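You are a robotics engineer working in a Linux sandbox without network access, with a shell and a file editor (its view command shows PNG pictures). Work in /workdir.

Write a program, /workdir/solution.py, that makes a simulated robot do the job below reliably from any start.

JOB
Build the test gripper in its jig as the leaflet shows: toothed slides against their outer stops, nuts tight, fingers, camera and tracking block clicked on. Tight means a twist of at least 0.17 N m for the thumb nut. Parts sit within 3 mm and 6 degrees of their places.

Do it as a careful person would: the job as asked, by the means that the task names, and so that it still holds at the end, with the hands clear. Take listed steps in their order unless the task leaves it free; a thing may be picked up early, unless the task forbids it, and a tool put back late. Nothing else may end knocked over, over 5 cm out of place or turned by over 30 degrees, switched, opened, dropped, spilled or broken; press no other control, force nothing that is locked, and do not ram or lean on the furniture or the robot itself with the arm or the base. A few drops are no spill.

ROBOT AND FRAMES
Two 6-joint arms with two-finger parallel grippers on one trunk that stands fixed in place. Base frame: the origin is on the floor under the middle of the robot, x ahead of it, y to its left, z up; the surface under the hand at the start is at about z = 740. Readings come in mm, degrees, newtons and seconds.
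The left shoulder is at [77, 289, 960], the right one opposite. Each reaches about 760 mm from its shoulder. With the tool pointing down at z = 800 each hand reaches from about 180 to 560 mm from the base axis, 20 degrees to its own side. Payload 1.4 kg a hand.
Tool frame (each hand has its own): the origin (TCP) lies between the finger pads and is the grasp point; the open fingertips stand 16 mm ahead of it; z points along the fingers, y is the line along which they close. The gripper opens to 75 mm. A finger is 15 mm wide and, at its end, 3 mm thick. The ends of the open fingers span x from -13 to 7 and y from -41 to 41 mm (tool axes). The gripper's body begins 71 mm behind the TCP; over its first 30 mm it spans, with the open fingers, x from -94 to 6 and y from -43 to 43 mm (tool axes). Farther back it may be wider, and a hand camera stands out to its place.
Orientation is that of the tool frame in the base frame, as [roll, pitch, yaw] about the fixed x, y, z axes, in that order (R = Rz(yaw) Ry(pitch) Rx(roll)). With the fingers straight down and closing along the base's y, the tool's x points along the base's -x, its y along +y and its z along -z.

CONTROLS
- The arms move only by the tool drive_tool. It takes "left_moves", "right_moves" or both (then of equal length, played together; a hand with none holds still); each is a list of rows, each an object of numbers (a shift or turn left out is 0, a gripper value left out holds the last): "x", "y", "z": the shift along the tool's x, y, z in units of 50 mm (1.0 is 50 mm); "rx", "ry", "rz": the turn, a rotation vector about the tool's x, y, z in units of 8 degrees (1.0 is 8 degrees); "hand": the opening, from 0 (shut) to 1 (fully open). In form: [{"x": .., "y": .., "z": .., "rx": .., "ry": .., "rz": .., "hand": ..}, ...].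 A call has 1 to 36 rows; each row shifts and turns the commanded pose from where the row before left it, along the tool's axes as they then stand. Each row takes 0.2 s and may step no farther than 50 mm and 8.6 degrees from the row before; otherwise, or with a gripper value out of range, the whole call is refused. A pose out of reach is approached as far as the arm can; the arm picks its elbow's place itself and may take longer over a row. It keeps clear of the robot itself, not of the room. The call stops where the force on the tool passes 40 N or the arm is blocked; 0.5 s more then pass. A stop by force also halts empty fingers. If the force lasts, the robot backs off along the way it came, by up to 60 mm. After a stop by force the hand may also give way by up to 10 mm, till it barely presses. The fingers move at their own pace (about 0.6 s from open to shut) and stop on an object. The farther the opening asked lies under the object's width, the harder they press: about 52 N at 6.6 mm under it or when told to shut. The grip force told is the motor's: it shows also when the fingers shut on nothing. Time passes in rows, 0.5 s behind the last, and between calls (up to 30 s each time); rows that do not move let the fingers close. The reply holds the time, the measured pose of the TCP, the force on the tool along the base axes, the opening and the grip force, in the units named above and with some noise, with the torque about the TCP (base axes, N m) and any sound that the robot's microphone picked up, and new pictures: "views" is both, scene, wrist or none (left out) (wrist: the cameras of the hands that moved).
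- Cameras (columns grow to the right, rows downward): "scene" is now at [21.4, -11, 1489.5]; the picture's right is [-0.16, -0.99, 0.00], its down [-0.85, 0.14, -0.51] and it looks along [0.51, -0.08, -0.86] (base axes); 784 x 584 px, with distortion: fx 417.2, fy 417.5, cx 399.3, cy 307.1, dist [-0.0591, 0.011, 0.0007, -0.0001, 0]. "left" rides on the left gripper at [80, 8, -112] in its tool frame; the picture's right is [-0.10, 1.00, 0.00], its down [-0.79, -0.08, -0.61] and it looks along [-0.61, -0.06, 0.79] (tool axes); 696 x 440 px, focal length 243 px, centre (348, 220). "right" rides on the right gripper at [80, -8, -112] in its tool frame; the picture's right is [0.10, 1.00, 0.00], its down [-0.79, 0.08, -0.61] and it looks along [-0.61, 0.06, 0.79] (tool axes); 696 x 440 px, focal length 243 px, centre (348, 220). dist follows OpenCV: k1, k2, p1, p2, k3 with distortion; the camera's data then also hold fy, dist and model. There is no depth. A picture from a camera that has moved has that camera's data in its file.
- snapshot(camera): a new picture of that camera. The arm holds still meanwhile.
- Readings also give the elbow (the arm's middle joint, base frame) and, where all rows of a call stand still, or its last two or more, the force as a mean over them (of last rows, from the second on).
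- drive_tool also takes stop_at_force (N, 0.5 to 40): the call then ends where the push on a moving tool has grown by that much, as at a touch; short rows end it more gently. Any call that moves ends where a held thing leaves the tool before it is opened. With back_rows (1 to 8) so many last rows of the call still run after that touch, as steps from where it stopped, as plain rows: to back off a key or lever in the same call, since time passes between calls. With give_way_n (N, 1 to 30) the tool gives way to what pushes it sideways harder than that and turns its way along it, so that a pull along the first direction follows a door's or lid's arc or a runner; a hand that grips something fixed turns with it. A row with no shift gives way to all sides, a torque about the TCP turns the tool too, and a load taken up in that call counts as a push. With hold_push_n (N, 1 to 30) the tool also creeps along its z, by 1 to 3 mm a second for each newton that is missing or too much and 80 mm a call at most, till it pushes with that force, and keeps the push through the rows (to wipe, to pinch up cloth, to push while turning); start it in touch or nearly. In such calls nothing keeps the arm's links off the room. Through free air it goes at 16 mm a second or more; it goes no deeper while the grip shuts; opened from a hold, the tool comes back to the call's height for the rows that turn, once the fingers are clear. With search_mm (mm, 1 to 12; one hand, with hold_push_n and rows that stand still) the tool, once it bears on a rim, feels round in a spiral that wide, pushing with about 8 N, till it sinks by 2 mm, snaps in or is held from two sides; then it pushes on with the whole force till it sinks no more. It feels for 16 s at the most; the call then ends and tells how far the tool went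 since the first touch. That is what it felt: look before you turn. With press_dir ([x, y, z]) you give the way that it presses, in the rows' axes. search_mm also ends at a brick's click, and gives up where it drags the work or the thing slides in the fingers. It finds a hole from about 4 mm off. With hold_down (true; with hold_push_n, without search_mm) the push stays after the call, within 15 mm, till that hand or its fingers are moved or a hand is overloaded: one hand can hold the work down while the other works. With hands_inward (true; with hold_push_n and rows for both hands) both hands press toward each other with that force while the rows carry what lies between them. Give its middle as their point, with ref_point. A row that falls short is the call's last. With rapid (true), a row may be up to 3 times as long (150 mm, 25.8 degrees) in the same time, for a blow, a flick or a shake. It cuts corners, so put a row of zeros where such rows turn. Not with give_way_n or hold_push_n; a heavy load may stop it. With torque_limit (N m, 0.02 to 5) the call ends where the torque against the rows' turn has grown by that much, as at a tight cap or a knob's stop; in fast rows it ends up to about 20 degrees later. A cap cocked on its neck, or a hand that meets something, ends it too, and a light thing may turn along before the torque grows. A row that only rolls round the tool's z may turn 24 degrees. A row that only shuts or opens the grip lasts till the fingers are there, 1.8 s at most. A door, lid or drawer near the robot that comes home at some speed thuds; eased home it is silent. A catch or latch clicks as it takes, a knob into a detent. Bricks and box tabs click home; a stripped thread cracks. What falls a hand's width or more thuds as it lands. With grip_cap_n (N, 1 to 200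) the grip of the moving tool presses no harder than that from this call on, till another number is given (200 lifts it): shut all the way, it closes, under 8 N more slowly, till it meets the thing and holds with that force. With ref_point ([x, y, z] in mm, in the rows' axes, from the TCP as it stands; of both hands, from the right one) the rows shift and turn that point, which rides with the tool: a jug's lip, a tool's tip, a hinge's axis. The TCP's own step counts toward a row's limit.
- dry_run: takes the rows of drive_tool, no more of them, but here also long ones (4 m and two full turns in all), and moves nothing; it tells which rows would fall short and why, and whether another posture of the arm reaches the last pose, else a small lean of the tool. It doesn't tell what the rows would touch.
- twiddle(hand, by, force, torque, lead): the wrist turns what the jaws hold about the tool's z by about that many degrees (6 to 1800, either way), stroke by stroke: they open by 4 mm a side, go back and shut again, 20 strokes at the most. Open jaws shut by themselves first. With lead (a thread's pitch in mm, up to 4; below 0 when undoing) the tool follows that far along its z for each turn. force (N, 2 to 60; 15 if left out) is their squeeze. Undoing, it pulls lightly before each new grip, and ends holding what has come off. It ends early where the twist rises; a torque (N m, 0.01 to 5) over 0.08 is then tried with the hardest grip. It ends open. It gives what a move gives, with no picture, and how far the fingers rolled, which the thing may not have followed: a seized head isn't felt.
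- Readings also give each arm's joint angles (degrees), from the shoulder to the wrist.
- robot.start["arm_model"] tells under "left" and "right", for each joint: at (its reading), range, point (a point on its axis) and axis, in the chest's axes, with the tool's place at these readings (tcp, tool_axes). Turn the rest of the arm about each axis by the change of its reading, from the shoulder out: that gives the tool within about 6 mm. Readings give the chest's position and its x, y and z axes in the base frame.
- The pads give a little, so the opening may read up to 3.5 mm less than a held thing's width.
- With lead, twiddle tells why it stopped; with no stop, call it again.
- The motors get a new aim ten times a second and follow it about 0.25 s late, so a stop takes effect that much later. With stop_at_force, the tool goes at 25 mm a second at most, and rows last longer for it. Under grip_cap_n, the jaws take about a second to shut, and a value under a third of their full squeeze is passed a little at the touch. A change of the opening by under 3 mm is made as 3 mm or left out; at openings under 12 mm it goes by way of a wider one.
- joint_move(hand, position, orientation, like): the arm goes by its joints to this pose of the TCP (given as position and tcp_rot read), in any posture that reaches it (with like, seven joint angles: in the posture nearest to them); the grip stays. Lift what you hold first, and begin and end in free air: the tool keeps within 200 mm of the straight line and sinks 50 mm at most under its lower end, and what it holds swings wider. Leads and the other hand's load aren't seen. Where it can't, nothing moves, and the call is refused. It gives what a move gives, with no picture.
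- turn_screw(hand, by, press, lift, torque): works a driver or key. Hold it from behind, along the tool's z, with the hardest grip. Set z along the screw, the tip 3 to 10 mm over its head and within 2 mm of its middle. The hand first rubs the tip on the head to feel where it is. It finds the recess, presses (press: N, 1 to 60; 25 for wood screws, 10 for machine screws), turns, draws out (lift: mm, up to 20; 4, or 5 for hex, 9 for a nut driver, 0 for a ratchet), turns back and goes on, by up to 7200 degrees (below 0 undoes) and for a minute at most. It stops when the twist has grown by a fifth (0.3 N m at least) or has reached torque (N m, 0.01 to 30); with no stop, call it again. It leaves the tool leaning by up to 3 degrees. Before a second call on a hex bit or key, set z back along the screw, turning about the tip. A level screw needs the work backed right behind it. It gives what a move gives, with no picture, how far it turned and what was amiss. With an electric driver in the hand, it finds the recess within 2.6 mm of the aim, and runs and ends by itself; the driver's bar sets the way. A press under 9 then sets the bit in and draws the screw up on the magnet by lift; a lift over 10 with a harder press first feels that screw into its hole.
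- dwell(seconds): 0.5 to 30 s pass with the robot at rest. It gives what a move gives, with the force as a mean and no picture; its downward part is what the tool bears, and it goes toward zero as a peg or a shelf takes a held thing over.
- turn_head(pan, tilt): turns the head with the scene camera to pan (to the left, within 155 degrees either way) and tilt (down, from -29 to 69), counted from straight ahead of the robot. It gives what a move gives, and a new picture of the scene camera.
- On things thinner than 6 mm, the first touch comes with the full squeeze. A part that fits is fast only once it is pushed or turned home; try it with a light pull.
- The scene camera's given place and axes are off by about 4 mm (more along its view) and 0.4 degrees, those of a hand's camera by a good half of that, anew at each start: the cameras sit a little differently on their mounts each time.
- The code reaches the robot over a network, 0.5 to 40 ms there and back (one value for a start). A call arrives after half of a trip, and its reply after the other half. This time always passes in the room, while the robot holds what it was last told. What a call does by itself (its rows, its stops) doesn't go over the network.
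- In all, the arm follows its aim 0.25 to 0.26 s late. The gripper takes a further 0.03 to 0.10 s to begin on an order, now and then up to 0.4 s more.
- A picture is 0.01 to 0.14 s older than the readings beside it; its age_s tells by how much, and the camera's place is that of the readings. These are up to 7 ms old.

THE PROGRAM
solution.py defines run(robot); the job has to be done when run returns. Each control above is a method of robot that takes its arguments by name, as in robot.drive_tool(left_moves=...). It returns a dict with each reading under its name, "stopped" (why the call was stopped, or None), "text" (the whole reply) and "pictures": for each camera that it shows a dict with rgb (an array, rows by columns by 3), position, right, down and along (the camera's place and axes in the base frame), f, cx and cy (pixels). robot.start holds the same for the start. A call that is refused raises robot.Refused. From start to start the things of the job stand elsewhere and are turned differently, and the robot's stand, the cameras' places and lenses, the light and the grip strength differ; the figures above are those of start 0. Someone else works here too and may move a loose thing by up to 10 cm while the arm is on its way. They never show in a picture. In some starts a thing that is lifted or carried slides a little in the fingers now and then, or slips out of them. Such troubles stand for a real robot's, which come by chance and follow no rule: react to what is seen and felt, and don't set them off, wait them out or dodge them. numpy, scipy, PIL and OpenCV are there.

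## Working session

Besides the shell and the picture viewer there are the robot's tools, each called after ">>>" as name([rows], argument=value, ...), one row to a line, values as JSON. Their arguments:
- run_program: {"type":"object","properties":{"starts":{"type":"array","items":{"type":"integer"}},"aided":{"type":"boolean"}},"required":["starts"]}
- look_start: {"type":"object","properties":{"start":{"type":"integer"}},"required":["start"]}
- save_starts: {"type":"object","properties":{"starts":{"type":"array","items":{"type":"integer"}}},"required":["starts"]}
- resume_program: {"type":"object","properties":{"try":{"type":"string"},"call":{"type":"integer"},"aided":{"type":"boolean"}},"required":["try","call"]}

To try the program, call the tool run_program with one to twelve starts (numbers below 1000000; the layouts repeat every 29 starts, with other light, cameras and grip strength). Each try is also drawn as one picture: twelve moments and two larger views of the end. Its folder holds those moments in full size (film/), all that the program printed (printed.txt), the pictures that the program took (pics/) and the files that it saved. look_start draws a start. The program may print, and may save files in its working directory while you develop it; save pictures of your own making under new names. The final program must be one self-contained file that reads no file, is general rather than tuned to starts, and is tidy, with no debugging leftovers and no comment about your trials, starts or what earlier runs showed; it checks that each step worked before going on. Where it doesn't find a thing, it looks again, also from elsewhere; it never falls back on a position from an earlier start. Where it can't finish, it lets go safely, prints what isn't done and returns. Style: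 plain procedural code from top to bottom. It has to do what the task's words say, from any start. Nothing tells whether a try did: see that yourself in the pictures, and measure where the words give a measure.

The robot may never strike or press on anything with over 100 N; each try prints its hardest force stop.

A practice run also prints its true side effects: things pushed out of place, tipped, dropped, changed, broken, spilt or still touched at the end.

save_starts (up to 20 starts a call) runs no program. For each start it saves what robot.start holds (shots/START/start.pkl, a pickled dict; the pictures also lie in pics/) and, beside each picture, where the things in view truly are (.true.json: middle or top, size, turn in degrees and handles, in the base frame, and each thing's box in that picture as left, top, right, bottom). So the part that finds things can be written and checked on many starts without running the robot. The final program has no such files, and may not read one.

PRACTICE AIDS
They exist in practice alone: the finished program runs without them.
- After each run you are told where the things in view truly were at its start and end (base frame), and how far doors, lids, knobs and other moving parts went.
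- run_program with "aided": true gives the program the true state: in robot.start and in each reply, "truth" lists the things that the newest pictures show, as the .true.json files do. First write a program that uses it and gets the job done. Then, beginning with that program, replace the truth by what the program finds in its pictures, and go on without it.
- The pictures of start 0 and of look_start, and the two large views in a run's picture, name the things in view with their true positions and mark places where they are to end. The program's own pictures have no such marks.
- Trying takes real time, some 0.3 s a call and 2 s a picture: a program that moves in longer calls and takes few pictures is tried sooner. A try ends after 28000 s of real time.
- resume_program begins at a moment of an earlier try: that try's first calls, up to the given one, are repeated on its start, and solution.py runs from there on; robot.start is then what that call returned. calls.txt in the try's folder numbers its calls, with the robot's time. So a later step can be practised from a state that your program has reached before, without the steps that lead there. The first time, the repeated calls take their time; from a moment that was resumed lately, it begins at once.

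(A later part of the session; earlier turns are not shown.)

```bash
cd /workdir && cat src/c_kit.py
```

```text
# ---------------------------------------------------------------------------
# The kit: each part in its own frame (z up from its foot), its colours, grips and seats
# The housing's frame has x along it to the right and y away from the robot, at the table's level.
# ---------------------------------------------------------------------------

TABLE = 740.0
PLAIN, GREY, BLUE, YELLOW, ORANGE, GREEN, HIDDEN = range(7)
X_AXIS, Y_AXIS, Z_AXIS = np.eye(3)
UNDERSIDE = rx(180)
MARKER = np.array([[0, 0, 0, 0, 0, 0], [0, 0, 1, 1, 1, 0], [0, 1, 1, 0, 1, 0],
                   [0, 0, 1, 0, 1, 0], [0, 0, 1, 1, 0, 0], [0, 0, 0, 0, 0, 0]])


def jig_shape():
    screws = round_mark(79.3, 33.9, 8, 6.5) + round_mark(79.3, -33.9, 8, 6.5)
    return shape(box(-90.6, 90.6, -45.1, 45.1, 0, 6, 6.5, 0.5) + box(-50, 50, -28.5, 28.5, 6, 17, 3, 0.5)
                 + twice(screws + box(62.8, 78.3, -8, 8, 6, 28.3)))


def cross_plate(z0, z1, bevel):
    """The outline that housing, deck and cover share."""
    return box(-50, 50, -27, 27, z0, z1, 4.5, bevel) + box(-10, 10, -48, 48, z0, z1, 6.4, bevel)


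def housing_shape():
    return shape(cross_plate(28.3, 34, 0.5) + box(-84, 84, -14, 14, 28.3, 34, 4.4, 0.5)
                 + box(-45, 45, -23.6, 23.6, 6, 28.3) + twice(rod(0, 38, 5.9, 34, 72, 0.8))
                 + rod(-70, 0, 7.8, 34, 44, 0.6) + square(70, 0, 10, 34, 44, 0, 0.6)
                 + mark(rectangle(-10.8, 30.8, -11.7, 11.7), 34) + mark(rectangle(-27.9, -24.7, -20.7, 20.7), 34))


def rack_shape():
    return shape(box(-85, 85, -26.6, 26.6, 0, 5, 5.4, 0.5) + box(-62.3, -48.2, -25, 25, 5, 14.2, 2, 0.5)
                 + square(-1, 0, 8, 5, 14.1, 0, 0.5) + square(52.5, 0, 8, 5, 14.1, 0, 0.5)
                 + twice(round_mark(76, 0, 8, 5.5)))


def leaflet_shape():
    sheet = moved(rx(69), box(-210, 210, 0, 297, -3, 0))
    stand = convex([(x, y, z) for x in (-210, 210) for y, z in ((4, 0), (190, 0), (108, 272))])
    return shape(sheet, sheet + stand + box(-210, 210, -16, 4, 0, 8))


def servo_shape():
    outline = rectangle(-10, 30, -11, 11)
    return shape(prism(outline, 0, 34, 2.2) + rod(0, 0, 8, 34, 39) + post(0, 0, 6, 39, 52, 1.2)
                 + band(outline, 7.7, 2.2) + band(outline, 26, 2.2))


def card_shape():
    return shape(box(-0.75, 0.75, -20, 20, 0, 28) + box(-4, 4, -15, 15, 26.5, 35))


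def deck_shape():
    rib = rectangle(16.8, 46.4, 8, 9.8)
    marks = mark(rectangle(-46.4, 46.4, -22.3, 22.3), 23.6) + round_mark(0, 0, 9, 16)
    walls = box(46.4, 50, -24, 24, 16, 24) + box(-47, 47, 22.3, 27, 16, 24) + prism(rib, 16, 23.8)
    holes = round_mark(0, 38, 6.5, 23.6) + moved(UNDERSIDE, round_mark(0, 38, 6.5, -0.3))
    return shape(cross_plate(0, 23.9, 0.35) + marks + twice(holes + mark(rib, 23.7)),
                 box(-50, 50, -27, 27, 0, 16, 4.5) + twice(walls + box(-10, 10, 22.3, 48, 0, 24, 6.4)))


def pinion_shape():
    tooth = prism([(9.2, -1.45), (12, -1.4), (14, -0.6), (14, 0.6), (12, 1.4), (9.2, 1.45)], 0, 7.2)
    teeth = [piece for k in range(12) for piece in moved(rz(30 * k), tooth)]
    return shape(rod(0, 0, 19.4, 0, 7.2) + rod(0, 0, 14, 7.2, 19.1, 0.85) + teeth + square_mark(0, 0, 7.2, 18)
                 + moved(UNDERSIDE, square_mark(0, 0, 7.2, -1)))


def slide_shape():
    tooth = prism([(-2.36, -14.3), (2.36, -14.3), (0.8, -10.35), (-0.8, -10.35)], 0, 7.6)
    teeth = [piece for k in range(6) for piece in moved(shift(-16.1 - 2 * np.pi * k), tooth)]
    return shape(box(-8.1, 7.9, -22, 6, 0, 7.6) + box(-50.1, -8.1, -22, -14.3, 0, 7.6) + teeth
                 + box(-7.1, 7, -6, 6, 7.6, 13.4, 0, 0.3) + post(0, 0, 9.9, 13.4, 25.6, 1.2))


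def cover_shape():
    holes = twice(mark(rectangle(13, 45.9, -6.5, 6.5), 0) + round_mark(0, 38, 6.6, 0))
    return shape(cross_plate(0, 4.1, 0.35) + rod(0, 0, 22.7, 4.1, 15, 0.35) + round_mark(0, 0, 14.9, 14.8)
                 + moved(shift(z=3.9), holes) + moved(UNDERSIDE, holes))


def nut_shape():
    return shape(rod(0, 0, 14.3, 0, 6.3, 0.4) + rod(0, 0, 25, 6.3, 16, 0.5) + round_mark(0, 0, 6.3, 15.7)
                 + moved(UNDERSIDE, round_mark(0, 0, 6.3, -0.3)))


def block_shape():
    return shape(square(0, 0, 24, 0, 23.6, 1.6, 0.6) + square_mark(0, 0, 16.8, 23.6))


def camera_shape():
    return shape(square(0, 0, 24, 0, 23, 2.7, 0.8) + rod(0, 0, 14.9, 23, 29.6, 0.2)
                 + moved(UNDERSIDE, square_mark(0, 0, 12.2, -0.4)))


def finger_shape():
    profiles = [rectangle(-9.1, 9.1, 0, 15.7), [(-9.1, 15.7), (9.1, 15.7), (-5, 34.2), (-13.1, 34.2)],
                [(-13.1, 34.2), (-5, 34.2), (-5, 53.2), (-5.8, 54), (-12.3, 54), (-13.1, 53.2)]]
    return shape([piece for profile in profiles for piece in moved(rx(90), prism(profile, -8, 8))]
                 + moved(UNDERSIDE, square_mark(0, 0, 11.4, -0.3)))


def tip_shape():
    return shape(box(-7, 7, -11, 11, 0, 18, 2.4, 0.4) + moved(UNDERSIDE, mark(rectangle(-4.5, 4.5, -8.5, 8.5), -0.2)))


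def spots(tone, points, normal=UP):
    """Places on a part that look dark (tone 0) or light (tone 1): rows of point, normal and tone."""
    return np.array([[*point, *normal, tone] for point in points], float)


def ring(radius, z, count=8):
    return rz(np.arange(count) * 360 / count)[:, :3, 0] * radius + [0, 0, z]


def cube_faces(z):
    steps = (-7, -2.5, 2.5, 7)
    return np.vstack([spots(1, [12 * n + a * cross(UP, n) + (z + b) * UP for a in steps for b in steps], n)
                      for n in ring(1, 0, 4)])


def hole_tones(z, inside, outside, normal):
    return np.vstack([spots(0, ring(inside, z), normal), spots(1, ring(outside, z), normal)])


def marker_tones():
    cells = [spots(MARKER[i, j], [(2.8 * j - 7, 7 - 2.8 * i, 23.6)]) for i in range(6) for j in range(6)]
    return np.vstack(cells + [spots(1, ring(10.2, 23.6, 4)), cube_faces(12), hole_tones(0, 2, 9, -UP)])


def camera_tones():
    lens = [spots(0, [7.5 * n + [0, 0, 26.5]], n) for n in ring(1, 0)]
    return np.vstack(lens + [spots(0, ring(6, 29.6)), cube_faces(12), hole_tones(0, 3, 9, -UP)])


def flat_grips(points, *widths, cost=0):
    """Grips (point, closing axis, width, cost) across x, y and z; a width of None leaves that axis out."""
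    return [(point, axis, width, cost) for point in points for axis, width in zip(np.eye(3), widths) if width]


def round_grips(z, diameter, count, cost=0):
    return [((0, 0, z), axis, diameter, cost) for axis in ring(1, 0, 2 * count)[:count]]


def and_higher(grips):
    """The grips with copies higher up, which keep the corner of a leaning fingertip off what lies below."""
    return [(point + rise * UP, axis, width, cost + rise / 2) for point, axis, width, cost in grips for rise in (0, 2, 4)]


# A kind: its shape, colours, how many turns about z look alike, the spots that tell its faces apart, and its grips.
KINDS = {
    "table": dict(shape=shape(box(-360, 360, -650, 650, -25, 0)), colours=[PLAIN], turns=2),
    "jig": dict(shape=jig_shape(), colours=[GREY], turns=2),
    "housing": dict(shape=housing_shape(), colours=[GREY], turns=1),
    "rack": dict(shape=rack_shape(), colours=[GREY], turns=1),
    "leaflet": dict(shape=leaflet_shape(), colours=[GREY, BLUE, ORANGE, GREEN], turns=1),
    "servo": dict(shape=servo_shape(), colours=[GREY, ORANGE], turns=1,
                  grips=flat_grips([(10, 0, 26)], 40, 22) + flat_grips([(10, 0, 30)], 40, 22, cost=3)),
    "card": dict(shape=card_shape(), colours=[GREEN, GREY], turns=2,
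                 grips=flat_grips([(0, 0, 31)], 8, 30)),
    "deck": dict(shape=deck_shape(), colours=[BLUE], turns=2,
                 grips=flat_grips([(0, -38, 15), (0, 38, 15)], 20) + flat_grips([(-28, 0, 15), (28, 0, 15)], None, 54)),
    "pinion": dict(shape=pinion_shape(), colours=[YELLOW], turns=4, rolls=True,
                   tones=np.vstack([hole_tones(19.1, 2, 6, UP), hole_tones(0, 2, 7, -UP)]),
                   grips=and_higher(flat_grips([(0, 0, 14.5)], 14, 14)) + round_grips(3.6, 28, 6, 3)
                   + flat_grips([(0, 0, 9.5)], None, None, 19)),
    "slide": dict(shape=slide_shape(), colours=[YELLOW], turns=1,
                  grips=and_higher(flat_grips([(0, 0, 21)], 9.9, 9.9)) + flat_grips([(0, -14, 3.8)], 16, None, 7.6)
                  + flat_grips([(-25, -17, 3.8)], None, 11.6, 7.6)),
    "cover": dict(shape=cover_shape(), colours=[GREY], turns=2, rolls=True,
                  grips=and_higher(round_grips(11, 22.7, 6)) + flat_grips([(0, -38, 2), (0, 38, 2)], 20, None, 4.1)),
    "nut": dict(shape=nut_shape(), colours=[YELLOW], turns=24,
                tones=np.vstack([hole_tones(16, 1, 8, UP), hole_tones(0, 1, 5.5, -UP)]),
                grips=round_grips(11.5, 25, 12) + flat_grips([(0, 0, 8)], None, None, 16)),
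    "block": dict(shape=block_shape(), colours=[GREY], turns=1, tones=marker_tones(),
                  grips=flat_grips([(0, 0, 13)], 24, 24, 23.6)),
    "camera": dict(shape=camera_shape(), colours=[GREY], turns=4, tones=camera_tones(),
                   grips=flat_grips([(0, 0, 12.5)], 24, 24)),
    "finger": dict(shape=finger_shape(), colours=[BLUE], turns=1,
                   grips=flat_grips([(-9, 0, 44)], 8.1, 16) + flat_grips([(0, 0, 8.5)], 18.2, 16)),
    "tip": dict(shape=tip_shape(), colours=[ORANGE], turns=2, tones=hole_tones(0, 1.5, 6, -UP),
                grips=flat_grips([(0, 0, 10)], 14, 22, 18)),
}

CARD_IN_RACK = shift(-55.3, 0, 5)


def leaflet_step(label, kind, on, seat, entry, free=0, drop=0, snaps=False):
    """A part with its seat on an earlier one. Then, as heights over the seat: where it first meets the work, to where
    it goes in freely, and from where it may be let go. Last, whether it has to snap on."""
    return dict(label=label, kind=kind, on=on, seat=seat, entry=entry, free=free, drop=drop, snaps=snaps)


STEPS = [
    leaflet_step("servo", "servo", "housing", shift(0, 0, 11), 23, drop=10),
    leaflet_step("driver card", "card", "housing", shift(-26.3, 0, 10), 24, drop=5),
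    leaflet_step("guide deck", "deck", "housing", shift(0, 0, 34.8), 37),
    leaflet_step("pinion", "pinion", "housing", shift(0, 0, 51), 12, drop=3),
    leaflet_step("left slide", "slide", "housing", rz(180) @ shift(38.3, 0, 51.3), 8, drop=2),
    leaflet_step("right slide", "slide", "housing", shift(38.3, 0, 51.3), 8, drop=2),
    leaflet_step("cover", "cover", "housing", shift(0, 0, 59.8), 12.2),
    leaflet_step("far thumb nut", "nut", "housing", shift(0, 38, 64), 8, free=6),
    leaflet_step("near thumb nut", "nut", "housing", shift(0, -38, 64), 8, free=6),
    leaflet_step("tracking block", "block", "housing", shift(-70, 0, 34), 10, free=4, snaps=True),
    leaflet_step("wrist camera", "camera", "housing", shift(70, 0, 34), 10, free=4, snaps=True),
    leaflet_step("left finger", "finger", "left slide", shift(0, 0, 13.4), 12, free=4, snaps=True),
    leaflet_step("right finger", "finger", "right slide", shift(0, 0, 13.4), 12, free=4, snaps=True),
    leaflet_step("left fingertip", "tip", "left finger", shift(-9, 0, 38.6), 16, free=6, snaps=True),
    leaflet_step("right fingertip", "tip", "right finger", shift(-9, 0, 38.6), 16, free=6, snaps=True),
]


def alike(kind):
    """The turns about its z after which a part looks and fits the same."""
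    return rz(np.arange(KINDS[kind]["turns"]) * 360 / KINDS[kind]["turns"])


def resting_poses(kind):
    """The ways in which a part can lie firmly on a level top, upright first, with its middle over the origin."""
    if "rests" not in KINDS[kind]:
        body = KINDS[kind]["shape"]
        solids = [ConvexHull(points) for points in body["hulls"]]
        points = body["hull"] - np.average([s.points.mean(0) for s in solids], 0, [s.volume for s in solids])
        faces = ConvexHull(points).equations
        ups = [UP]
        for up in -faces[np.argsort(-faces[:, 3]), :3] if "grips" in KINDS[kind] else []:
            heights = -(apply(turn_onto(up, UP), points) @ np.vstack([UP, unit(ring(0.12, 1, 16))]).T).min(0)
            if heights.argmin() == 0 and angle_between(alike(kind)[:, None, :3, :3] @ up, np.array(ups)).min() > 16:
                ups.append(up)
        turns = [turn_onto(up, UP) for up in ups]
        KINDS[kind]["rests"] = [shift(*-apply(T, body["centre"])[:2], -apply(T, body["hull"])[:, 2].min()) @ T
                                for T in turns]
    return KINDS[kind]["rests"]
```

```bash
cd /workdir && cat src/d_edges.py src/e_arm.py
```

```text
# ---------------------------------------------------------------------------
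# Fitting shapes to the edges in a picture; poses here are in the camera's frame
# ---------------------------------------------------------------------------

OUTLINE_DOUBT = 0.25  # pixels by which blur may swell or shrink an outline


def make_view(picture):
    """A picture without lens distortion, with its camera's data."""
    rgb = np.ascontiguousarray(picture["rgb"])
    f, centre = float(picture["f"]), np.array([picture["cx"], picture["cy"]], float)
    if "dist" in picture:
        lens = np.array([[f, 0, centre[0]], [0, picture.get("fy", f), centre[1]], [0, 0, 1]])
        ideal = np.array([[f, 0, centre[0]], [0, f, centre[1]], [0, 0, 1]])
        maps = cv2.initUndistortRectifyMap(lens, np.array(picture["dist"], float), None, ideal,
                                           rgb.shape[1::-1], cv2.CV_32FC1)
        rgb = cv2.remap(rgb, maps[0], maps[1], cv2.INTER_CUBIC, borderMode=cv2.BORDER_REPLICATE)
    axes = Rotation.from_matrix(np.c_[picture["right"], picture["down"], picture["along"]]).as_matrix()
    return dict(rgb=rgb, smooth=cv2.GaussianBlur(rgb.astype(np.float32), (0, 0), 0.6), f=f, centre=centre - 0.5,
                told=pose(axes, picture["position"]), fields={})


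def project(view, points):
    return points[..., :2] / np.maximum(points[..., 2:], 1e-3) * view["f"] + view["centre"]


def in_picture(view, pixels, border=3):
    height, width = view["rgb"].shape[:2]
    return ((pixels >= border) & (pixels <= np.array([width, height]) - 1 - border)).all(-1)


def sample(image, pixels):
    flat = pixels.reshape(len(pixels), -1, 2).astype(np.float32)
    values = cv2.remap(image, flat, None, cv2.INTER_LINEAR, borderMode=cv2.BORDER_REPLICATE)
    return values.reshape(pixels.shape[:-1] + image.shape[2:])


def silhouette(view, shapes, size=None):
    """The mask of a list of (shape, pose)."""
    mask = np.zeros(size or view["rgb"].shape[:2], np.uint8)
    for points in (apply(T, hull) for body, T in shapes for hull in body["hulls"]):
        ahead, behind = points[points[:, 2] > 10], points[points[:, 2] <= 10]
        if len(ahead) and len(behind):
            reach = behind - ahead[:, None]
            cuts = ahead[:, None] + reach * (10 - ahead[:, None, 2:]) / reach[..., 2:]
            ahead = np.vstack([ahead, cuts.reshape(-1, 3)])
        if len(ahead):
            cv2.fillConvexPoly(mask, cv2.convexHull((16 * project(view, ahead)).astype(np.int32)), 1, shift=4)
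    return mask


def hidden(points, blockers, grow):
    """Which points lie behind one of the blockers, a list of (shape, pose)."""
    result = np.zeros(len(points), bool)
    rays = unit(points)
    for body, T in blockers:
        aside = cross(rays, apply(T, body["centre"]))
        near = np.flatnonzero((dot(aside, aside) < (body["reach"] + 3) ** 2) & ~result)
        if len(near):
            back = inverse(T)
            normals, offsets = body["planes"][..., :3], body["planes"][..., 3:] + grow
            rate = normals @ (back[:3, :3] @ points[near].T) + 1e-12
            t = (offsets - normals @ back[:3, 3:]) / rate
            enter, leave = np.where(rate < 0, t, 0).max(1), np.where(rate > 0, t, 1).min(1)
            result[near] = (np.maximum(enter, 0) < np.minimum(leave, 1)).any(0)
    return result


def visible_edges(view, body, T, blockers):
    """The edges that the camera sees: rows of point, tangent, outward normal (body frame) and an outline flag."""
    e = body["edges"]
    axis, tangent, first, second, radius, kind = e[:, 0:3], e[:, 3:6], e[:, 6:9], e[:, 9:12], e[:, 12:13], e[:, 13]
    middle = unit(first + second)
    sight = unit(inverse(T)[:3, 3] - axis - radius * middle)
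    a, b = dot(first, sight), dot(second, sight)
    outline = (a > 0) != (b > 0)
    across = unit(cross(tangent, sight))
    across *= np.where(dot(across, middle) < 0, -1, 1)[:, None]
    points = axis + radius * np.where(outline[:, None], across, middle)
    seen = apply(T, points)
    keep = (outline | (np.minimum(a, b) > 0.12) & (kind != SMOOTH)) & (np.abs(dot(tangent, sight)) < 0.97)
    index = np.flatnonzero(keep & (seen[:, 2] > 15) & in_picture(view, project(view, seen)))
    lifted_off = apply(T, points[index] + 0.3 * sight[index] + 0.3 * middle[index])
    index = index[~hidden(lifted_off, [(body, T)], -0.45) & ~hidden(lifted_off, blockers, 0.0)]
    return np.c_[points, tangent, across, outline][index]


def edge_lines(view, T, edges):
    """Pixels of edge points, the edges' outward normals in the picture, and how these pixels move with a twist."""
    seen = apply(T, edges[:, :3])
    pixels = project(view, seen)
    along = unit(project(view, apply(T, edges[:, :3] + 0.1 * edges[:, 3:6])) - pixels)
    normals = np.c_[along[:, 1], -along[:, 0]]
    side = dot(normals, project(view, apply(T, edges[:, :3] + 0.1 * edges[:, 6:9])) - pixels)
    normals *= np.where(side < 0, -1, 1)[:, None]
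    pull = (np.c_[normals, -dot(normals, seen[:, :2]) / seen[:, 2]] * (view["f"] / seen[:, 2:])) @ T[:3, :3]
    return pixels, normals, np.c_[pull, np.radians(cross(edges[:, :3], pull))]


def find_edges(view, pixels, normals, span):
    """Offsets along the normals to the likeliest edges within span pixels, and how distinct these are (0 to 1)."""
    steps = np.arange(-np.ceil(span) - 1, np.ceil(span) + 1.1, 0.5)
    along = np.c_[-normals[:, 1], normals[:, 0]]
    line = pixels[:, None] + steps[None, :, None] * normals[:, None]
    profile = sum(sample(view["smooth"], line + k * along[:, None]) for k in (-1.2, 0, 1.2)) / 3
    slope = np.linalg.norm(profile[:, 2:] - profile[:, :-2], axis=2)
    level = profile.mean((1, 2))[:, None]
    left, mid, right = slope[:, :-2], slope[:, 1:-1], slope[:, 2:]
    distinct = mid ** 2 / (mid ** 2 + (5 + 0.06 * level) ** 2)
    merit = np.where((mid >= left) & (mid > right), distinct * mid ** 0.35 * np.exp(-(steps[2:-2] / span) ** 2), 0)
    rows, best = np.arange(len(pixels)), merit.argmax(1)
    left, mid, right = left[rows, best], mid[rows, best], right[rows, best]
    fine = 0.25 * (left - right) / np.minimum(left - 2 * mid + right, -1e-6)
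    return steps[2:-2][best] + np.clip(fine, -0.3, 0.3), np.where(merit[rows, best] > 0, distinct[rows, best], 0)


def edge_evidence(view, T, edges, span):
    """What the picture says about a twist of the body: information matrix, gradient and the share of edges met."""
    pixels, normals, rates = edge_lines(view, T, edges)
    offsets, distinct = find_edges(view, pixels, normals, span)
    weight = distinct * (0.5 + 0.5 * edges[:, 9]) / (1 + (offsets / (0.4 * span)) ** 2) ** 2
    met = np.average(distinct * np.exp(-(offsets / 1.1) ** 2), weights=0.5 + 0.5 * edges[:, 9])
    weight *= min(1.0, 0.25 * EDGE_STEP * view["f"] / length(T[:3, 3])) / (0.35 + 0.25 * span) ** 2
    rates = np.c_[rates, edges[:, 9]]
    H, g = rates.T @ (rates * weight[:, None]), rates.T @ (weight * offsets)
    swelling = H[:6, 6] / (H[6, 6] + 1 / OUTLINE_DOUBT ** 2)
    return H[:6, :6] - np.outer(swelling, H[6, :6]), g[:6] - swelling * g[6], met


def edge_field(view, blur):
    """Per pixel: edge strength times the cosine and sine of twice the edge normal's angle."""
    if blur not in view["fields"]:
        image = cv2.GaussianBlur(view["rgb"].astype(np.float32), (0, 0), max(0.8, 0.4 * blur))
        gx, gy = (cv2.Sobel(image, cv2.CV_32F, *d, scale=0.125 * max(1.0, 0.5 * blur)) for d in ((1, 0), (0, 1)))
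        xx, yy, xy = dot(gx, gx), dot(gy, gy), dot(gx, gy)
        scale = xx + yy + (4 + 0.08 * image.mean(2)) ** 2
        view["fields"][blur] = cv2.GaussianBlur(np.dstack([(xx - yy) / scale, 2 * xy / scale]), (0, 0), 0.6 * blur)
    return view["fields"][blur]


def likely_twists(view, T, edges, cov):
    """Twists within their covariance at which the edges roughly fit the picture, found from coarse to fine."""
    edges = edges[thinned(len(edges), 120)]
    _, n, rates = edge_lines(view, T, edges)
    doubled = np.c_[n[:, 0] ** 2 - n[:, 1] ** 2, 2 * n[:, 0] * n[:, 1]]
    root = np.linalg.cholesky(cov)
    _, sizes, ways = np.linalg.svd(rates @ root / np.sqrt(len(edges)), full_matrices=False)
    chance, best, spread = np.random.default_rng(0), np.zeros((1, 6)), np.full(6, 1.5)
    for blur, finer in ((6, 3), (3, 1.5), (1.5, 0)):
        if sizes[0] > 0.9 and (finer == 0 or np.prod(1 + 4 * sizes / finer) > 1500):
            draws = np.repeat(best, 1800 // len(best), 0)
            draws = np.vstack([best, draws + chance.normal(size=draws.shape) * spread * (sizes > 0.3 * blur)])
            pixels = project(view, apply(T @ from_twists(draws @ ways @ root.T), edges[:, :3]))
            scores = (dot(sample(edge_field(view, blur), pixels), doubled) * in_picture(view, pixels, 0)).mean(1)
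            scores -= 0.003 * dot(draws, draws)
            kept = []
            for _ in range(6 if finer else 3):
                kept.append(scores.argmax())
                scores[np.linalg.norm((draws - draws[kept[-1]]) * sizes, axis=1) < 1.2 * blur] = -np.inf
            best, spread = draws[np.unique(kept)], np.minimum(1.0, 0.5 * blur / np.maximum(sizes, 1e-6))
    return best @ ways @ root.T


def fit_edges(view, body, T, cov, blockers):
    """The twist, within its covariance, that best lays a body's edges on the picture's; None if too few show."""
    edges = visible_edges(view, body, T, blockers)
    if len(edges) < 10:
        return None
    cov = cov + 1e-6 * np.eye(6)
    prior = np.linalg.inv(cov)

    def settle(twist, edges, spans):
        for span in spans:
            H, g, met = edge_evidence(view, T @ from_twist(twist), edges, span)
            g = g + H @ twist
            twist = np.linalg.solve(H + prior, g)
        surprise = twist @ prior @ twist
        return dict(twist=twist, H=H, g=g, met=met, surprise=surprise, length=(1 + edges[:, 9]).sum(),
                    merit=met - 0.004 * surprise)

    some = edges[thinned(len(edges), 200)]
    rough = max((settle(twist, some, (4, 3, 2.5, 2, 2)) for twist in likely_twists(view, T, edges, cov)),
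                key=lambda fit: fit["merit"])
    edges = visible_edges(view, body, T @ from_twist(rough["twist"]), blockers)
    return settle(rough["twist"], edges, (2, 2, 1.5, 1.5)) if len(edges) >= 10 else None


# ---------------------------------------------------------------------------
# The arms: kinematics and shapes
# ---------------------------------------------------------------------------

HANDS = ("left", "right")
SIDE = {"left": -1, "right": 1}
OTHER = {"left": "right", "right": "left"}
DOWN = ry(180)
WIDE_OPEN = 75.0
JOINT_LOW = np.array([-60.0, -40, 24, -88, 2, -118])
JOINT_HIGH = np.array([120.0, 118, 150, 88, 178, 118])
STIFFNESS = np.radians([80.0, 80, 80, 10, 10, 10])  # N m per degree
SLACK = np.array([0.25, 0.72, 0.7, 0.8, 0.4, 0.45])  # degrees by which friction lets a joint trail its aim
WRIST_TO_TOOL = shift(44, 0, 166.3)
LINK_WEIGHTS = [(1, 14.4, (0, 0, 132)), (2, 9.6, (-54, 0, 121)), (3, 4.6, (0, 0, 55)), (4, 3.9, (0, 0, 35)),
                (5, 6.9, (3, 0, 75))]
CAMERA_MOUNT = {"left": from_twist([80, 8, -112, -28.46, -31.34, 91.77]),
                "right": from_twist([80, -8, -112, -30.58, -27.69, 81.1])}


def jaw_pieces(side, opening, spare=0.0):
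    """A gripper finger's end, middle and root, from sections: z, least and most x, inner and outer y."""
    sections = [(16 + spare, -5.6 - spare, 5.9 + spare, 0, 2.4 + spare), (3, -17.8, 6.5, 0.5, 4.8), (-9.8, -28.1, 6.5, 1, 6.6),
                (-36, -50.2, 6.5, 2.1, 17.5), (-49, -94, 6.5, 2.7, 23), (-62, -94, 6.5, 2.7, 24)]
    rings = [[(x, side * (y + opening / 2), z) for x in (x0, x1) for y in (y0, y1)] for z, x0, x1, y0, y1 in sections]
    return [piece for a, b in ((0, 3), (2, 4), (3, 6)) for piece in convex(sum(rings[a:b], []))]


JAWS = {side: shape(jaw_pieces(side, 0, 0.8)) for side in (-1, 1)}
OPEN_JAWS = shape(jaw_pieces(-1, WIDE_OPEN)[:2] + jaw_pieces(1, WIDE_OPEN)[:2])
OPEN_JAWS["edges"] = OPEN_JAWS["edges"][(np.abs(OPEN_JAWS["edges"][:, 5]) > 0.1) | (OPEN_JAWS["edges"][:, 2] > 15)]
PALM = shape(box(-94, 10, -44, 44, -92, -62) + box(-94, -72, -25, 25, -108, -88) + rod(-44, 0, 60, -200, -88))
CAMERA_CASE = shape(box(-20, 80, -18, 18, -138, -116) + box(70, 102, -22, 22, -140, -102))
UPPER_ARM = shape(box(-40, 40, -50, 50, -40, 300))
FOREARM = shape(box(-95, -25, -38, 38, -25, 280))
WRIST = shape(box(-62, 40, -42, 42, -35, 110))


def shoulder(hand):
    return np.array([60.0, -300 * SIDE[hand], 960])


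def link_frames(hand, q):
    """The frames of the six links and of the tool."""
    s, q = SIDE[hand], np.moveaxis(q, -1, 0)
    steps = [shift(*shoulder(hand)) @ rz(s * q[0]), shift(20) @ ry(q[1]), shift(z=264) @ ry(q[2]),
             shift(-60, 0, 245) @ ry(q[3]), shift(z=74) @ rx(s * (q[4] - 90)), rz(s * q[5]), WRIST_TO_TOOL]
    return list(itertools.accumulate(steps, np.matmul))


def joint_axes(hand, frames):
    s = SIDE[hand]
    return [sign * F[..., :3, i] for F, i, sign in zip(frames, (2, 1, 1, 1, 0, 2), (s, 1, 1, 1, s, s))]


def joint_rates(hand, frames, point=(0, 0, 0)):
    """Per joint a column: the twist that a degree of it gives the hand, taken at a point, in base axes."""
    return np.array([np.r_[np.radians(cross(axis, point - F[:3, 3])), axis]
                     for F, axis in zip(frames, joint_axes(hand, frames))]).T


def gravity_torques(hand, q):
    frames = link_frames(hand, q)
    loads = [(k, weight / 1000, (frames[k] @ np.r_[point, 1])[..., :3]) for k, weight, point in LINK_WEIGHTS]
    return np.stack([sum(weight * dot(cross(UP, point - frames[j][..., :3, 3]), axis)
                         for k, weight, point in loads if k >= j)
                     for j, axis in enumerate(joint_axes(hand, frames))], -1)


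def joints_for(hand, T):
    """The joint angles for tool poses; a pose out of reach gets the stretched arm, which lies beyond the limits."""
    s = SIDE[hand]
    wrist = (T @ inverse(WRIST_TO_TOOL))[..., :3, 3] - shoulder(hand)
    swing = heading(wrist)
    M = rz(-swing) @ T
    pitch = np.arctan2(M[..., 0, 2], M[..., 2, 2]) % (2 * np.pi)
    out = np.hypot(wrist[..., 0], wrist[..., 1]) - 20 - 74 * np.sin(pitch)
    up = wrist[..., 2] - 74 * np.cos(pitch)
    upper, lower = 264.0, np.hypot(60, 245)
    bend = np.arccos(np.clip((out ** 2 + up ** 2 - upper ** 2 - lower ** 2) / (2 * upper * lower), -1, 1))
    lean = np.arctan2(out, up) - np.arctan2(lower * np.sin(bend), upper + lower * np.cos(bend))
    elbow = bend + np.arctan2(60, 245)
    return np.degrees(np.stack([s * np.radians(swing), lean, elbow, pitch - lean - elbow,
                                np.pi / 2 - s * np.arcsin(np.clip(M[..., 1, 2], -1, 1)),
                                s * np.arctan2(M[..., 1, 0], M[..., 1, 1])], -1))


def joint_room(q):
    """Degrees left to the nearest joint limit."""
    return np.minimum(q - JOINT_LOW, JOINT_HIGH - q).min(-1)


def jaw_shapes(tool, opening):
    return [(JAWS[side], tool @ shift(y=side * opening / 2)) for side in (-1, 1)]


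def hand_shapes(tool, opening):
    return jaw_shapes(tool, opening) + [(PALM, tool), (CAMERA_CASE, tool)]
```

```bash
cd /workdir && cat src/f_world.py src/g_find.py
```

```text
# ---------------------------------------------------------------------------
# What is known: one Kalman filter over the arms' reading errors, the head camera and the things
# Its state is made of slots of six values. A thing's pose is given in its parent: the room, a hand or another thing.
# ---------------------------------------------------------------------------

ZERO, SAG, SHOULDER, MOUNT, DRIFT, JITTER = range(6)
ARM_DOUBT = np.array([[1.5, 1.5, 1.5, 3.0, 3.0, 3.0], [0.01, 0.15, 0.25, 1.2, 1.2, 1.2], [2.5, 2.5, 2.0, 0.5, 0.8, 0.3],
                      [2.0, 2.0, 2.0, 0.3, 0.3, 0.3], [0.07, 0.1, 0.1, 0.25, 0.25, 0.25],
                      [0.35, 0.35, 0.35, 0.1, 0.1, 0.1]])
HEAD_SLOT, SLOTS = 12, 52
FIT_DOUBT = np.array([0.1, 0.1, 0.1, 0.15, 0.15, 0.15])

ARMS = {}
THINGS = []
WORLD = {}


class Trouble(Exception):
    """Something did not go as planned."""


def slot(index):
    return slice(6 * index, 6 * index + 6)


def arm_slot(hand, which):
    return slot(6 * HANDS.index(hand) + which)


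def reset_doubt(where, cov):
    WORLD["cov"][where, :] = WORLD["cov"][:, where] = 0
    WORLD["cov"][where, where] = cov


def variance(spread):
    return np.diag(np.square(np.array(spread, float)))


def begin(robot):
    THINGS.clear()
    WORLD.update(robot=robot, cov=np.zeros((6 * SLOTS, 6 * SLOTS)), head=np.zeros(6), clutter=[], examined=[],
                 built={}, tried=set(), snaps=0)
    reset_doubt(slot(HEAD_SLOT), variance([3, 3, 6, 0.4, 0.4, 0.4]))
    for hand in HANDS:
        ARMS[hand] = dict(errors=np.zeros((6, 6)), aim=read_pose(robot.start, hand), q=np.zeros(6))
        for which, doubt in enumerate(ARM_DOUBT):
            reset_doubt(arm_slot(hand, which), variance(doubt))
    take_readings(robot.start, HANDS)


def read_pose(reply, hand):
    return pose(Rotation.from_euler("xyz", reply[hand + "_tcp_rot"], degrees=True).as_matrix(), reply[hand + "_position"])


def take_readings(reply, driven):
    """Notes a reply's readings. With a move, the part of an arm's error that depends on its posture fades."""
    for hand, arm in ARMS.items():
        q = joints_for(hand, read_pose(reply, hand))
        arm.update(opening=reply[hand + "_grip_width"], force=np.array(reply[hand + "_ft_force"]))
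        if hand in driven or np.abs(q - arm["q"]).max() > 1:
            for which, kept in ((DRIFT, np.exp(-length(q - arm["q"]) / 40)), (JITTER, 0.0)):
                where = arm_slot(hand, which)
                arm["errors"][which] *= kept
                WORLD["cov"][where, :] *= kept
                WORLD["cov"][:, where] *= kept
                WORLD["cov"][where, where] += (1 - kept ** 2) * variance(ARM_DOUBT[which])
            arm["q"] = q


def joint_errors(hand, q):
    errors = ARMS[hand]["errors"]
    return errors[ZERO] + errors[SAG] * gravity_torques(hand, q) + errors[DRIFT]


def shoulder_error(hand):
    return about(shoulder(hand), from_twist(ARMS[hand]["errors"][SHOULDER]))


def true_frames(hand, q):
    """Where links and tool truly are at these joint readings."""
    return shoulder_error(hand) @ np.array(link_frames(hand, q + joint_errors(hand, q)))


def readings_for(hand, T):
    """The joint readings at which the tool truly has these poses."""
    q = joints_for(hand, inverse(shoulder_error(hand)) @ T)
    reading = q - joint_errors(hand, q - joint_errors(hand, q))
    return np.where(q[..., 2:3] < JOINT_LOW[2] - 5, q, reading)


def located(of):
    """The pose of a hand, a thing or the room (None), and its twist per unit of each of the filter's values."""
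    rates = np.zeros((6, 6 * SLOTS))
    if of is None:
        return np.eye(4), rates
    if isinstance(of, dict):
        parent, rates = located(of["parent"])
        T = parent @ of["pose"]
        rates[:, of["slot"]] = adjoint(T)
        return T, rates
    arm = ARMS[of]
    frames = true_frames(of, arm["q"])
    joints = joint_rates(of, frames)
    for which, part in ((ZERO, joints), (DRIFT, joints), (SAG, joints * gravity_torques(of, arm["q"])),
                        (SHOULDER, adjoint(shift(*shoulder(of)))), (JITTER, adjoint(frames[6]))):
        rates[:, arm_slot(of, which)] = part
    return frames[6] @ from_twist(arm["errors"][JITTER]), rates


def place_of(of):
    if isinstance(of, dict):
        return of["pose"] if of["parent"] is None else place_of(of["parent"]) @ of["pose"]
    return true_frames(of, ARMS[of]["q"])[6] @ from_twist(ARMS[of]["errors"][JITTER])


def middle_of(thing):
    return apply(place_of(thing), thing["shape"]["centre"])


def camera_located(view):
    if view["camera"] == "scene":
        T, rates = view["told"] @ from_twist(WORLD["head"]), located(None)[1]
        rates[:, slot(HEAD_SLOT)] = adjoint(T)
        return T, rates
    hand = view["camera"]
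    tool, rates = located(hand)
    T = tool @ CAMERA_MOUNT[hand] @ from_twist(ARMS[hand]["errors"][MOUNT])
    rates[:, arm_slot(hand, MOUNT)] = adjoint(T)
    return T, rates


def relative(first, second):
    """The second located thing as seen from the first, with the rates of its twist in its own frame."""
    return inverse(first[0]) @ second[0], adjoint(inverse(second[0])) @ (second[1] - first[1])


def learn(rates, H, g):
    """Takes in a measurement of rates @ state, given by its information matrix and gradient."""
    cross_cov = WORLD["cov"] @ rates.T
    gain = cross_cov @ np.linalg.inv(np.eye(len(H)) + H @ rates @ cross_cov)
    change = gain @ g
    cov = WORLD["cov"] - gain @ H @ cross_cov.T
    WORLD.update(cov=(cov + cov.T) / 2, head=WORLD["head"] + change[slot(HEAD_SLOT)])
    for i, hand in enumerate(HANDS):
        ARMS[hand]["errors"] += change[36 * i:36 * i + 36].reshape(6, 6)
    for thing in THINGS:
        thing["pose"] = thing["pose"] @ from_twist(change[thing["slot"]])


def belief():
    """A copy of all that the filter holds."""
    return (WORLD["cov"].copy(), WORLD["head"], [ARMS[hand]["errors"].copy() for hand in HANDS],
            [thing["pose"] for thing in THINGS])


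def believe(cov, head, errors, poses):
    WORLD.update(cov=cov.copy(), head=head)
    for hand, values in zip(HANDS, errors):
        ARMS[hand]["errors"] = values.copy()
    for thing, T in zip(THINGS, poses):
        thing["pose"] = T


def hold_to(thing, frame, wanted, spread):
    """Takes in that a frame on a thing has the wanted pose in its parent, within a spread along each of its axes."""
    rates = located(None)[1]
    rates[:, thing["slot"]] = adjoint(inverse(frame))
    H = np.linalg.inv(variance(spread))
    learn(rates, H, H @ to_twist(inverse(thing["pose"] @ frame) @ wanted))


def doubt_about(thing, axes, spread):
    """The covariance, in a thing's frame, of a spread about its middle along axes given in the base frame."""
    A = adjoint(pose(place_of(thing)[:3, :3].T @ axes[:3, :3], thing["shape"]["centre"]))
    return A @ variance(spread) @ A.T


def loosen(thing, axes, spread):
    WORLD["cov"][thing["slot"], thing["slot"]] += doubt_about(thing, axes, spread)


def add_thing(kind, T, spread, parent=None, body=None):
    taken = [thing["slot"] for thing in THINGS]
    free = [slot(i) for i in range(HEAD_SLOT + 1, SLOTS) if slot(i) not in taken]
    if not free:
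        raise Trouble("there are more things on the table than can be kept track of")
    thing = dict(kind=kind, shape=body or KINDS[kind]["shape"], pose=T, parent=parent, slot=free[0], seen=None)
    THINGS.append(thing)
    reset_doubt(thing["slot"], doubt_about(thing, np.eye(4), spread))
    return thing


def forget(thing):
    THINGS[:] = [other for other in THINGS if other is not thing]


def hand_over(thing, parent):
    """Makes a thing ride with another parent from where it is."""
    T, rates = relative(located(parent), located(thing))
    change = np.eye(6 * SLOTS)
    change[thing["slot"]] = rates
    WORLD["cov"] = change @ WORLD["cov"] @ change.T
    thing.update(pose=T, parent=parent)


def things_of(kind):
    return [thing for thing in THINGS if thing["kind"] == kind]


def is_held(thing):
    return isinstance(thing["parent"], str)


def held_by(hand):
    return next((thing for thing in THINGS if is_held(thing) and thing["parent"] == hand), None)


def arm_shapes(hand, q=None, opening=None):
    """An arm with what it holds, as a list of (shape, pose)."""
    frames = true_frames(hand, ARMS[hand]["q"] if q is None else q)
    tool = place_of(hand) if q is None else frames[6]
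    held = [(thing["shape"], tool @ thing["pose"]) for thing in [held_by(hand)] if thing]
    return (held + hand_shapes(tool, ARMS[hand]["opening"] if opening is None else opening)
            + [(WRIST, frames[3]), (FOREARM, frames[2]), (UPPER_ARM, frames[1])])


def thing_shapes(*but):
    """The things that are not in a hand, as a list of (shape, pose)."""
    return [(thing["shape"], place_of(thing)) for thing in THINGS
            if not is_held(thing) and not any(thing is other for other in but)]


def seen_from(camera, shapes):
    back = inverse(camera)
    return [(body, back @ T) for body, T in shapes]


def blockers(view, body=None):
    """All that can hide a shape from a view's camera, in that camera's frame."""
    shapes = thing_shapes()
    for hand in HANDS:
        shapes += [pair for pair in arm_shapes(hand) if hand != view["camera"] or pair[0] is not CAMERA_CASE]
    camera = camera_located(view)[0]
    return seen_from(camera, [(other, T) for other, T in shapes
                              if body is None or other is not body[0] or not np.allclose(T, body[1], atol=1e-6)])


def fit_located(view, body, where, extra=0.0):
    """Fits a located shape to a picture; extra is a covariance that widens the search."""
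    T, rates = relative(camera_located(view), where)
    far = max(1.0, length(apply(T, body["centre"])) / 130)
    A = adjoint(shift(*body["centre"]))
    floor = A @ variance(FIT_DOUBT * np.repeat([far ** 1.5, far], 3)) @ A.T
    fit = fit_edges(view, body, T, rates @ WORLD["cov"] @ rates.T + floor + extra, blockers(view, (body, where[0])))
    if fit:
        fit.update(rates=rates, floor=floor, pose=T @ from_twist(fit["twist"]))
    return fit


def tempered(fit):
    """A fit's information matrix and gradient, with what can't be trusted in any one picture allowed for."""
    temper = np.linalg.inv(np.eye(6) + fit["H"] @ fit["floor"])
    return temper @ fit["H"], temper @ fit["g"]


def likelihood(fit, extra=0.0):
    """The logarithm of how likely a fit is, given what was known before it and an extra covariance."""
    H, g = tempered(fit)
    cov = fit["rates"] @ WORLD["cov"] @ fit["rates"].T + extra
    M = np.eye(6) + H @ cov
    return (g @ cov @ np.linalg.solve(M, g) - np.linalg.slogdet(M)[1]) / 2


def take_in(fit):
    learn(fit["rates"], *tempered(fit))


# ---------------------------------------------------------------------------
# Finding things: what differs from the table's colour is matched against the parts' shapes
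# ---------------------------------------------------------------------------

LYING = [3, 3, 0.3, 0.4, 0.4, 7]  # how well a thing is placed by its outline alone, and what the table leaves open
PROPPED = [3, 3, 4, 7, 7, 7]


def on_level(view, pixels, z):
    """Where the sight lines through pixels meet a level."""
    camera = camera_located(view)[0]
    flat = (np.asarray(pixels, float) - view["centre"]) / view["f"]
    rays = np.concatenate([flat, np.ones(flat.shape[:-1] + (1,))], -1) @ camera[:3, :3].T
    return camera[:3, 3] + rays * (z - camera[2, 3]) / np.minimum(rays[..., 2:], -0.05)


def mask_of(view, shapes, grow=0):
    mask = silhouette(view, seen_from(camera_located(view)[0], shapes))
    kernel = cv2.getStructuringElement(cv2.MORPH_ELLIPSE, (2 * abs(grow) + 1,) * 2)
    return (cv2.dilate if grow > 0 else cv2.erode)(mask, kernel) > 0


def colours(view):
    """Each pixel's colour as against the table round it; HIDDEN where an arm may be."""
    if "colours" not in view:
        logs = np.log(cv2.GaussianBlur(view["rgb"].astype(np.float32), (0, 0), 0.9) + 4)
        tints = np.dstack([logs[..., 0] - logs[..., 1], logs[..., 2] - logs[..., 1], logs.mean(2)])
        arms = [pair for hand in HANDS for pair in arm_shapes(hand)[bool(held_by(hand)):]
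                if hand != view["camera"] or pair[0] is not CAMERA_CASE]
        covered = mask_of(view, arms, 3)
        view["table"] = mask_of(view, [(thing["shape"], thing["pose"]) for thing in things_of("table")], -3)
        bare = view["table"] & ~covered & ~mask_of(view, fixed_shapes())
        tints -= np.median(tints[bare] if bare.sum() > 500 else tints[~covered], axis=0)
        bare = (bare & (np.hypot(tints[..., 0], tints[..., 1]) < 0.06) & (tints[..., 2] > -0.9)).astype(np.float32)
        tints -= cv2.blur(tints * bare[..., None], (81, 81)) / (cv2.blur(bare, (81, 81))[..., None] + 0.02)
        red, blue, light = np.moveaxis(tints, 2, 0)
        grey = (blue > 0.075) | (light < -1.0) | (light > 0.25)
        if view["camera"] == "scene":
            grey |= np.abs(light - cv2.medianBlur(np.ascontiguousarray(light), 5)) > 0.08
        view["colours"] = np.select([covered, red > np.where(blue < -0.2, 0.36, 0.2), (red < -0.2) & (blue > 0.3),
                                     red < -0.28, blue < -0.2, grey],
                                    [HIDDEN, ORANGE, BLUE, GREEN, YELLOW, GREY], PLAIN).astype(np.uint8)
    return view["colours"]


def fixed_shapes():
    return [(thing["shape"], place_of(thing)) for thing in THINGS if thing["kind"] in ("jig", "housing", "leaflet")]


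def having(labels, wanted):
    return np.isin(np.arange(HIDDEN + 1), wanted)[labels]


def unexplained(view):
    """The colours of a picture, with all that known things account for marked as HIDDEN."""
    labels = colours(view).copy()
    for thing in THINGS:
        if thing["kind"] != "table":
            own = having(labels, [GREY] + KINDS[thing["kind"]]["colours"]) | (thing["kind"] == "leaflet")
            labels[own & mask_of(view, [(thing["shape"], place_of(thing))], 3)] = HIDDEN
    return labels


def strays(view):
    """The patches on the table that no known thing accounts for, largest first."""
    labels = unexplained(view)
    odd = (labels != PLAIN) & (labels != HIDDEN) & view["table"]
    odd = cv2.morphologyEx(odd.astype(np.uint8), cv2.MORPH_OPEN, np.ones((3, 3), np.uint8))
    count, parts, _, middles = cv2.connectedComponentsWithStats(cv2.dilate(odd, np.ones((3, 3), np.uint8)))
    eye, patches = camera_located(view)[0], []
    for i in range(1, count):
        pixels = np.argwhere((parts == i) & (odd > 0))
        place = on_level(view, middles[i], TABLE + 10)
        depth = (place - eye[:3, 3]) @ eye[:3, 2]
        area = len(pixels) * (depth / view["f"]) ** 2 * depth / length(place - eye[:3, 3])
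        if area > 110:
            shares = np.bincount(labels[tuple(pixels.T)], minlength=HIDDEN) / len(pixels)
            patches.append(dict(place=place, area=area, pixels=pixels[:, ::-1], colours=np.flatnonzero(shares > 0.2)))
    return sorted(patches, key=lambda patch: -patch["area"])


def colour_fill(view, kind, T):
    """The share of a thing's unhidden outline that has its colours, and the share that is unhidden."""
    body = KINDS[kind]["shape"]
    seen = inverse(camera_located(view)[0]) @ T
    pixels = np.argwhere(silhouette(view, [(body, seen)]))
    if len(pixels) < 8:
        return 0.0, 0.0
    pixels = pixels[thinned(len(pixels), 300)]
    rays = unit(np.c_[(pixels[:, ::-1] - view["centre"]) / view["f"], np.ones(len(pixels))])
    labels = colours(view)[tuple(pixels.T)]
    front = rays * (length(apply(seen, body["centre"])) - 0.3 * body["reach"])
    shown = (labels != HIDDEN) & ~hidden(front, blockers(view, (body, T)), 0.0)
    inside = in_picture(view, project(view, apply(seen, body["hull"]))).mean()
    return having(labels[shown], KINDS[kind]["colours"]).sum() / max(shown.sum(), 1), shown.mean() * inside


def tone_error(view, kind, T):
    """How badly the light and dark spots of a part fit the picture, from 0 to 1; the pose is in the camera's frame."""
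    marks = KINDS[kind].get("tones", np.zeros((0, 7)))
    points, normals = apply(T, marks[:, :3]), marks[:, 3:6] @ T[:3, :3].T
    shown = (dot(normals, unit(points)) < -0.3) & in_picture(view, project(view, points))
    shown &= ~hidden(points + 0.7 * normals, blockers(view) + [(KINDS[kind]["shape"], T)], -0.2)
    tone, normals = marks[shown, 6], normals[shown]
    if not tone.any():
        return 0.1
    light = sample(view["smooth"], project(view, points[shown])).mean(-1)
    weights = np.exp(6 * normals @ normals.T) * tone
    return np.abs(np.clip((light * weights.sum(1) / (weights @ light) - 0.45) / 0.4, 0, 1) - tone).mean()


def outline_matches(view, labels, kind, place, turns, span):
    """Slides a kind's outline over the picture within span of a place, at each turn: a list of (score, pose)."""
    body, back = KINDS[kind]["shape"], inverse(camera_located(view)[0])
    seen = apply(back, place)
    per_mm = view["f"] / seen[2] * length(seen) / seen[2]
    zoom = min(1.0, 28 / (body["reach"] * per_mm))
    half, slack = int(1.15 * body["reach"] * per_mm * zoom) + 3, int(span * per_mm * zoom) + 1
    worth = having(labels, KINDS[kind]["colours"]) - np.float32(0.8) * (labels == PLAIN)
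    pixel = project(view, seen)
    window = cv2.warpAffine(cv2.blur(worth, (round(1 / zoom),) * 2), np.c_[zoom * np.eye(2), half + slack - zoom * pixel],
                            (2 * (half + slack) + 1,) * 2)
    matches = []
    for turn in turns:
        T = shift(*place[:2] - apply(turn, body["centre"])[:2], TABLE) @ turn
        middle = apply(T, body["centre"])
        small = dict(f=view["f"] * zoom, centre=half + zoom * (view["centre"] - project(view, apply(back, middle))))
        outline = silhouette(small, [(body, back @ T)], (2 * half + 1,) * 2).astype(np.float32)
        _, score, _, at = cv2.minMaxLoc(cv2.matchTemplate(window, outline, cv2.TM_CCORR))
        matches.append((score / zoom ** 2, T, middle, pixel + (np.array(at) - slack) / zoom))
    scores, poses, middles, pixels = (np.array(column) for column in zip(*matches))
    poses[:, :3, 3] += on_level(view, pixels, middles[:, 2:]) - middles
    return [(scores[i], poses[i]) for i in np.argsort(-scores)]


def fit_guess(view, kind, T, spread):
    """Fits a part that is not yet known to a picture, from a guess of its pose; None if it does not show."""
    guess = dict(shape=KINDS[kind]["shape"], pose=T, parent=None)
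    fit = fit_located(view, guess["shape"], (T, located(None)[1]), doubt_about(guess, np.eye(4), spread))
    if fit:
        fit.update(kind=kind, place=camera_located(view)[0] @ fit["pose"])
    return fit


def overlap(view, labels, patch, kind, T):
    """How well a part's outline and a patch cover each other, from 0 to 1."""
    outline = mask_of(view, [(KINDS[kind]["shape"], T)])
    own = having(labels, KINDS[kind]["colours"])
    left_out = (own & ~outline)[patch["pixels"][:, 1], patch["pixels"][:, 0]].sum()
    return (own & outline).sum() / max(1, ((own | (labels == PLAIN)) & outline).sum() + left_out)


def guesses_for(view, labels, patch):
    """The kinds and poses whose outlines fit a patch about equally well."""
    guesses = []
    for kind, data in KINDS.items():
        if "grips" in data and set(data["colours"]) & set(patch["colours"]):
            for rest in resting_poses(kind):
                turns = rz(np.arange(0, 360 / data["turns"] if abs(rest[2, 2]) > 0.99 else 360, 10.0)) @ rest
                found = outline_matches(view, labels, kind, patch["place"], turns, 8 + 0.3 * np.sqrt(patch["area"]))
                for _ in range(4):
                    guesses += [(score, kind, T) for score, T in found[:1]]
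                    found = [(score, T) for score, T in found if gap(T, guesses[-1][2])[1] > 25]
    best = max([score for score, _, _ in guesses], default=0)
    return [(kind, T) for score, kind, T in guesses if score > 0.8 * best > 0]


def recognise(view, patch):
    """Adds the part that best explains a patch to the known things; None if no part does."""
    labels, fits = unexplained(view), []
    for kind, T in guesses_for(view, labels, patch):
        beside = clearance([(KINDS[kind]["shape"], T)], thing_shapes(*things_of("table")), 5) < 3
        spread = PROPPED if beside else LYING
        fit = fit_guess(view, kind, T, spread)
        if fit:
            fit.update(spread=spread, overlap=overlap(view, labels, patch, kind, fit["place"]))
            fit["merit"] += fit["overlap"] - 1.5 * tone_error(view, kind, fit["pose"]) + 0.03 * (T[2, 2] > 0.99)
            fits.append(fit)
    longest = max([fit["length"] for fit in fits], default=0)
    best = max(fits, key=lambda fit: fit["merit"] - (fit["met"] - 0.3) * (1 - fit["length"] / longest) / 2, default=None)
    if best and best["overlap"] > 0.6 and best["met"] > 0.5 and best["merit"] > 1.1:
        thing = add_thing(best["kind"], best["place"], np.multiply(best["spread"], [3, 3, 1, 1, 1, 2]))
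        if best["spread"] is LYING:
            lay_flat(thing)
        return thing
    return None


def lay_flat(thing):
    """Sets a part's pose level on the table, in the way of lying that it is nearest to."""
    T, body = thing["pose"], thing["shape"]
    ups = np.array([rest[2] for rest in resting_poses(thing["kind"])])[:, :3] @ alike(thing["kind"])[:, :3, :3]
    up = max(ups.reshape(-1, 3) @ T[:3, :3].T, key=lambda up: up[2])
    T = about(apply(T, body["centre"]), turn_onto(up, UP)) @ T
    thing["pose"] = shift(z=TABLE - apply(T, body["hull"])[:, 2].min()) @ T


def find_fixture(view, kind, span):
    """Adds a thing that stands roughly square to the robot, where its outline and edges fit best."""
    labels, turns = unexplained(view), rz(np.arange(-120, -59, 4.0))
    matches = [outline_matches(view, labels, kind, patch["place"], turns, span)[0]
               for patch in strays(view) if patch["area"] > 2000]
    if not matches:
        raise Trouble(f"the {kind} was not found")
    place = apply(max(matches, key=lambda match: match[0])[1], KINDS[kind]["shape"]["centre"])
    return add_thing(kind, outline_matches(view, labels, kind, place, turns, 20)[0][1], [8, 8, 0.05, 0.05, 0.05, 4])
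```

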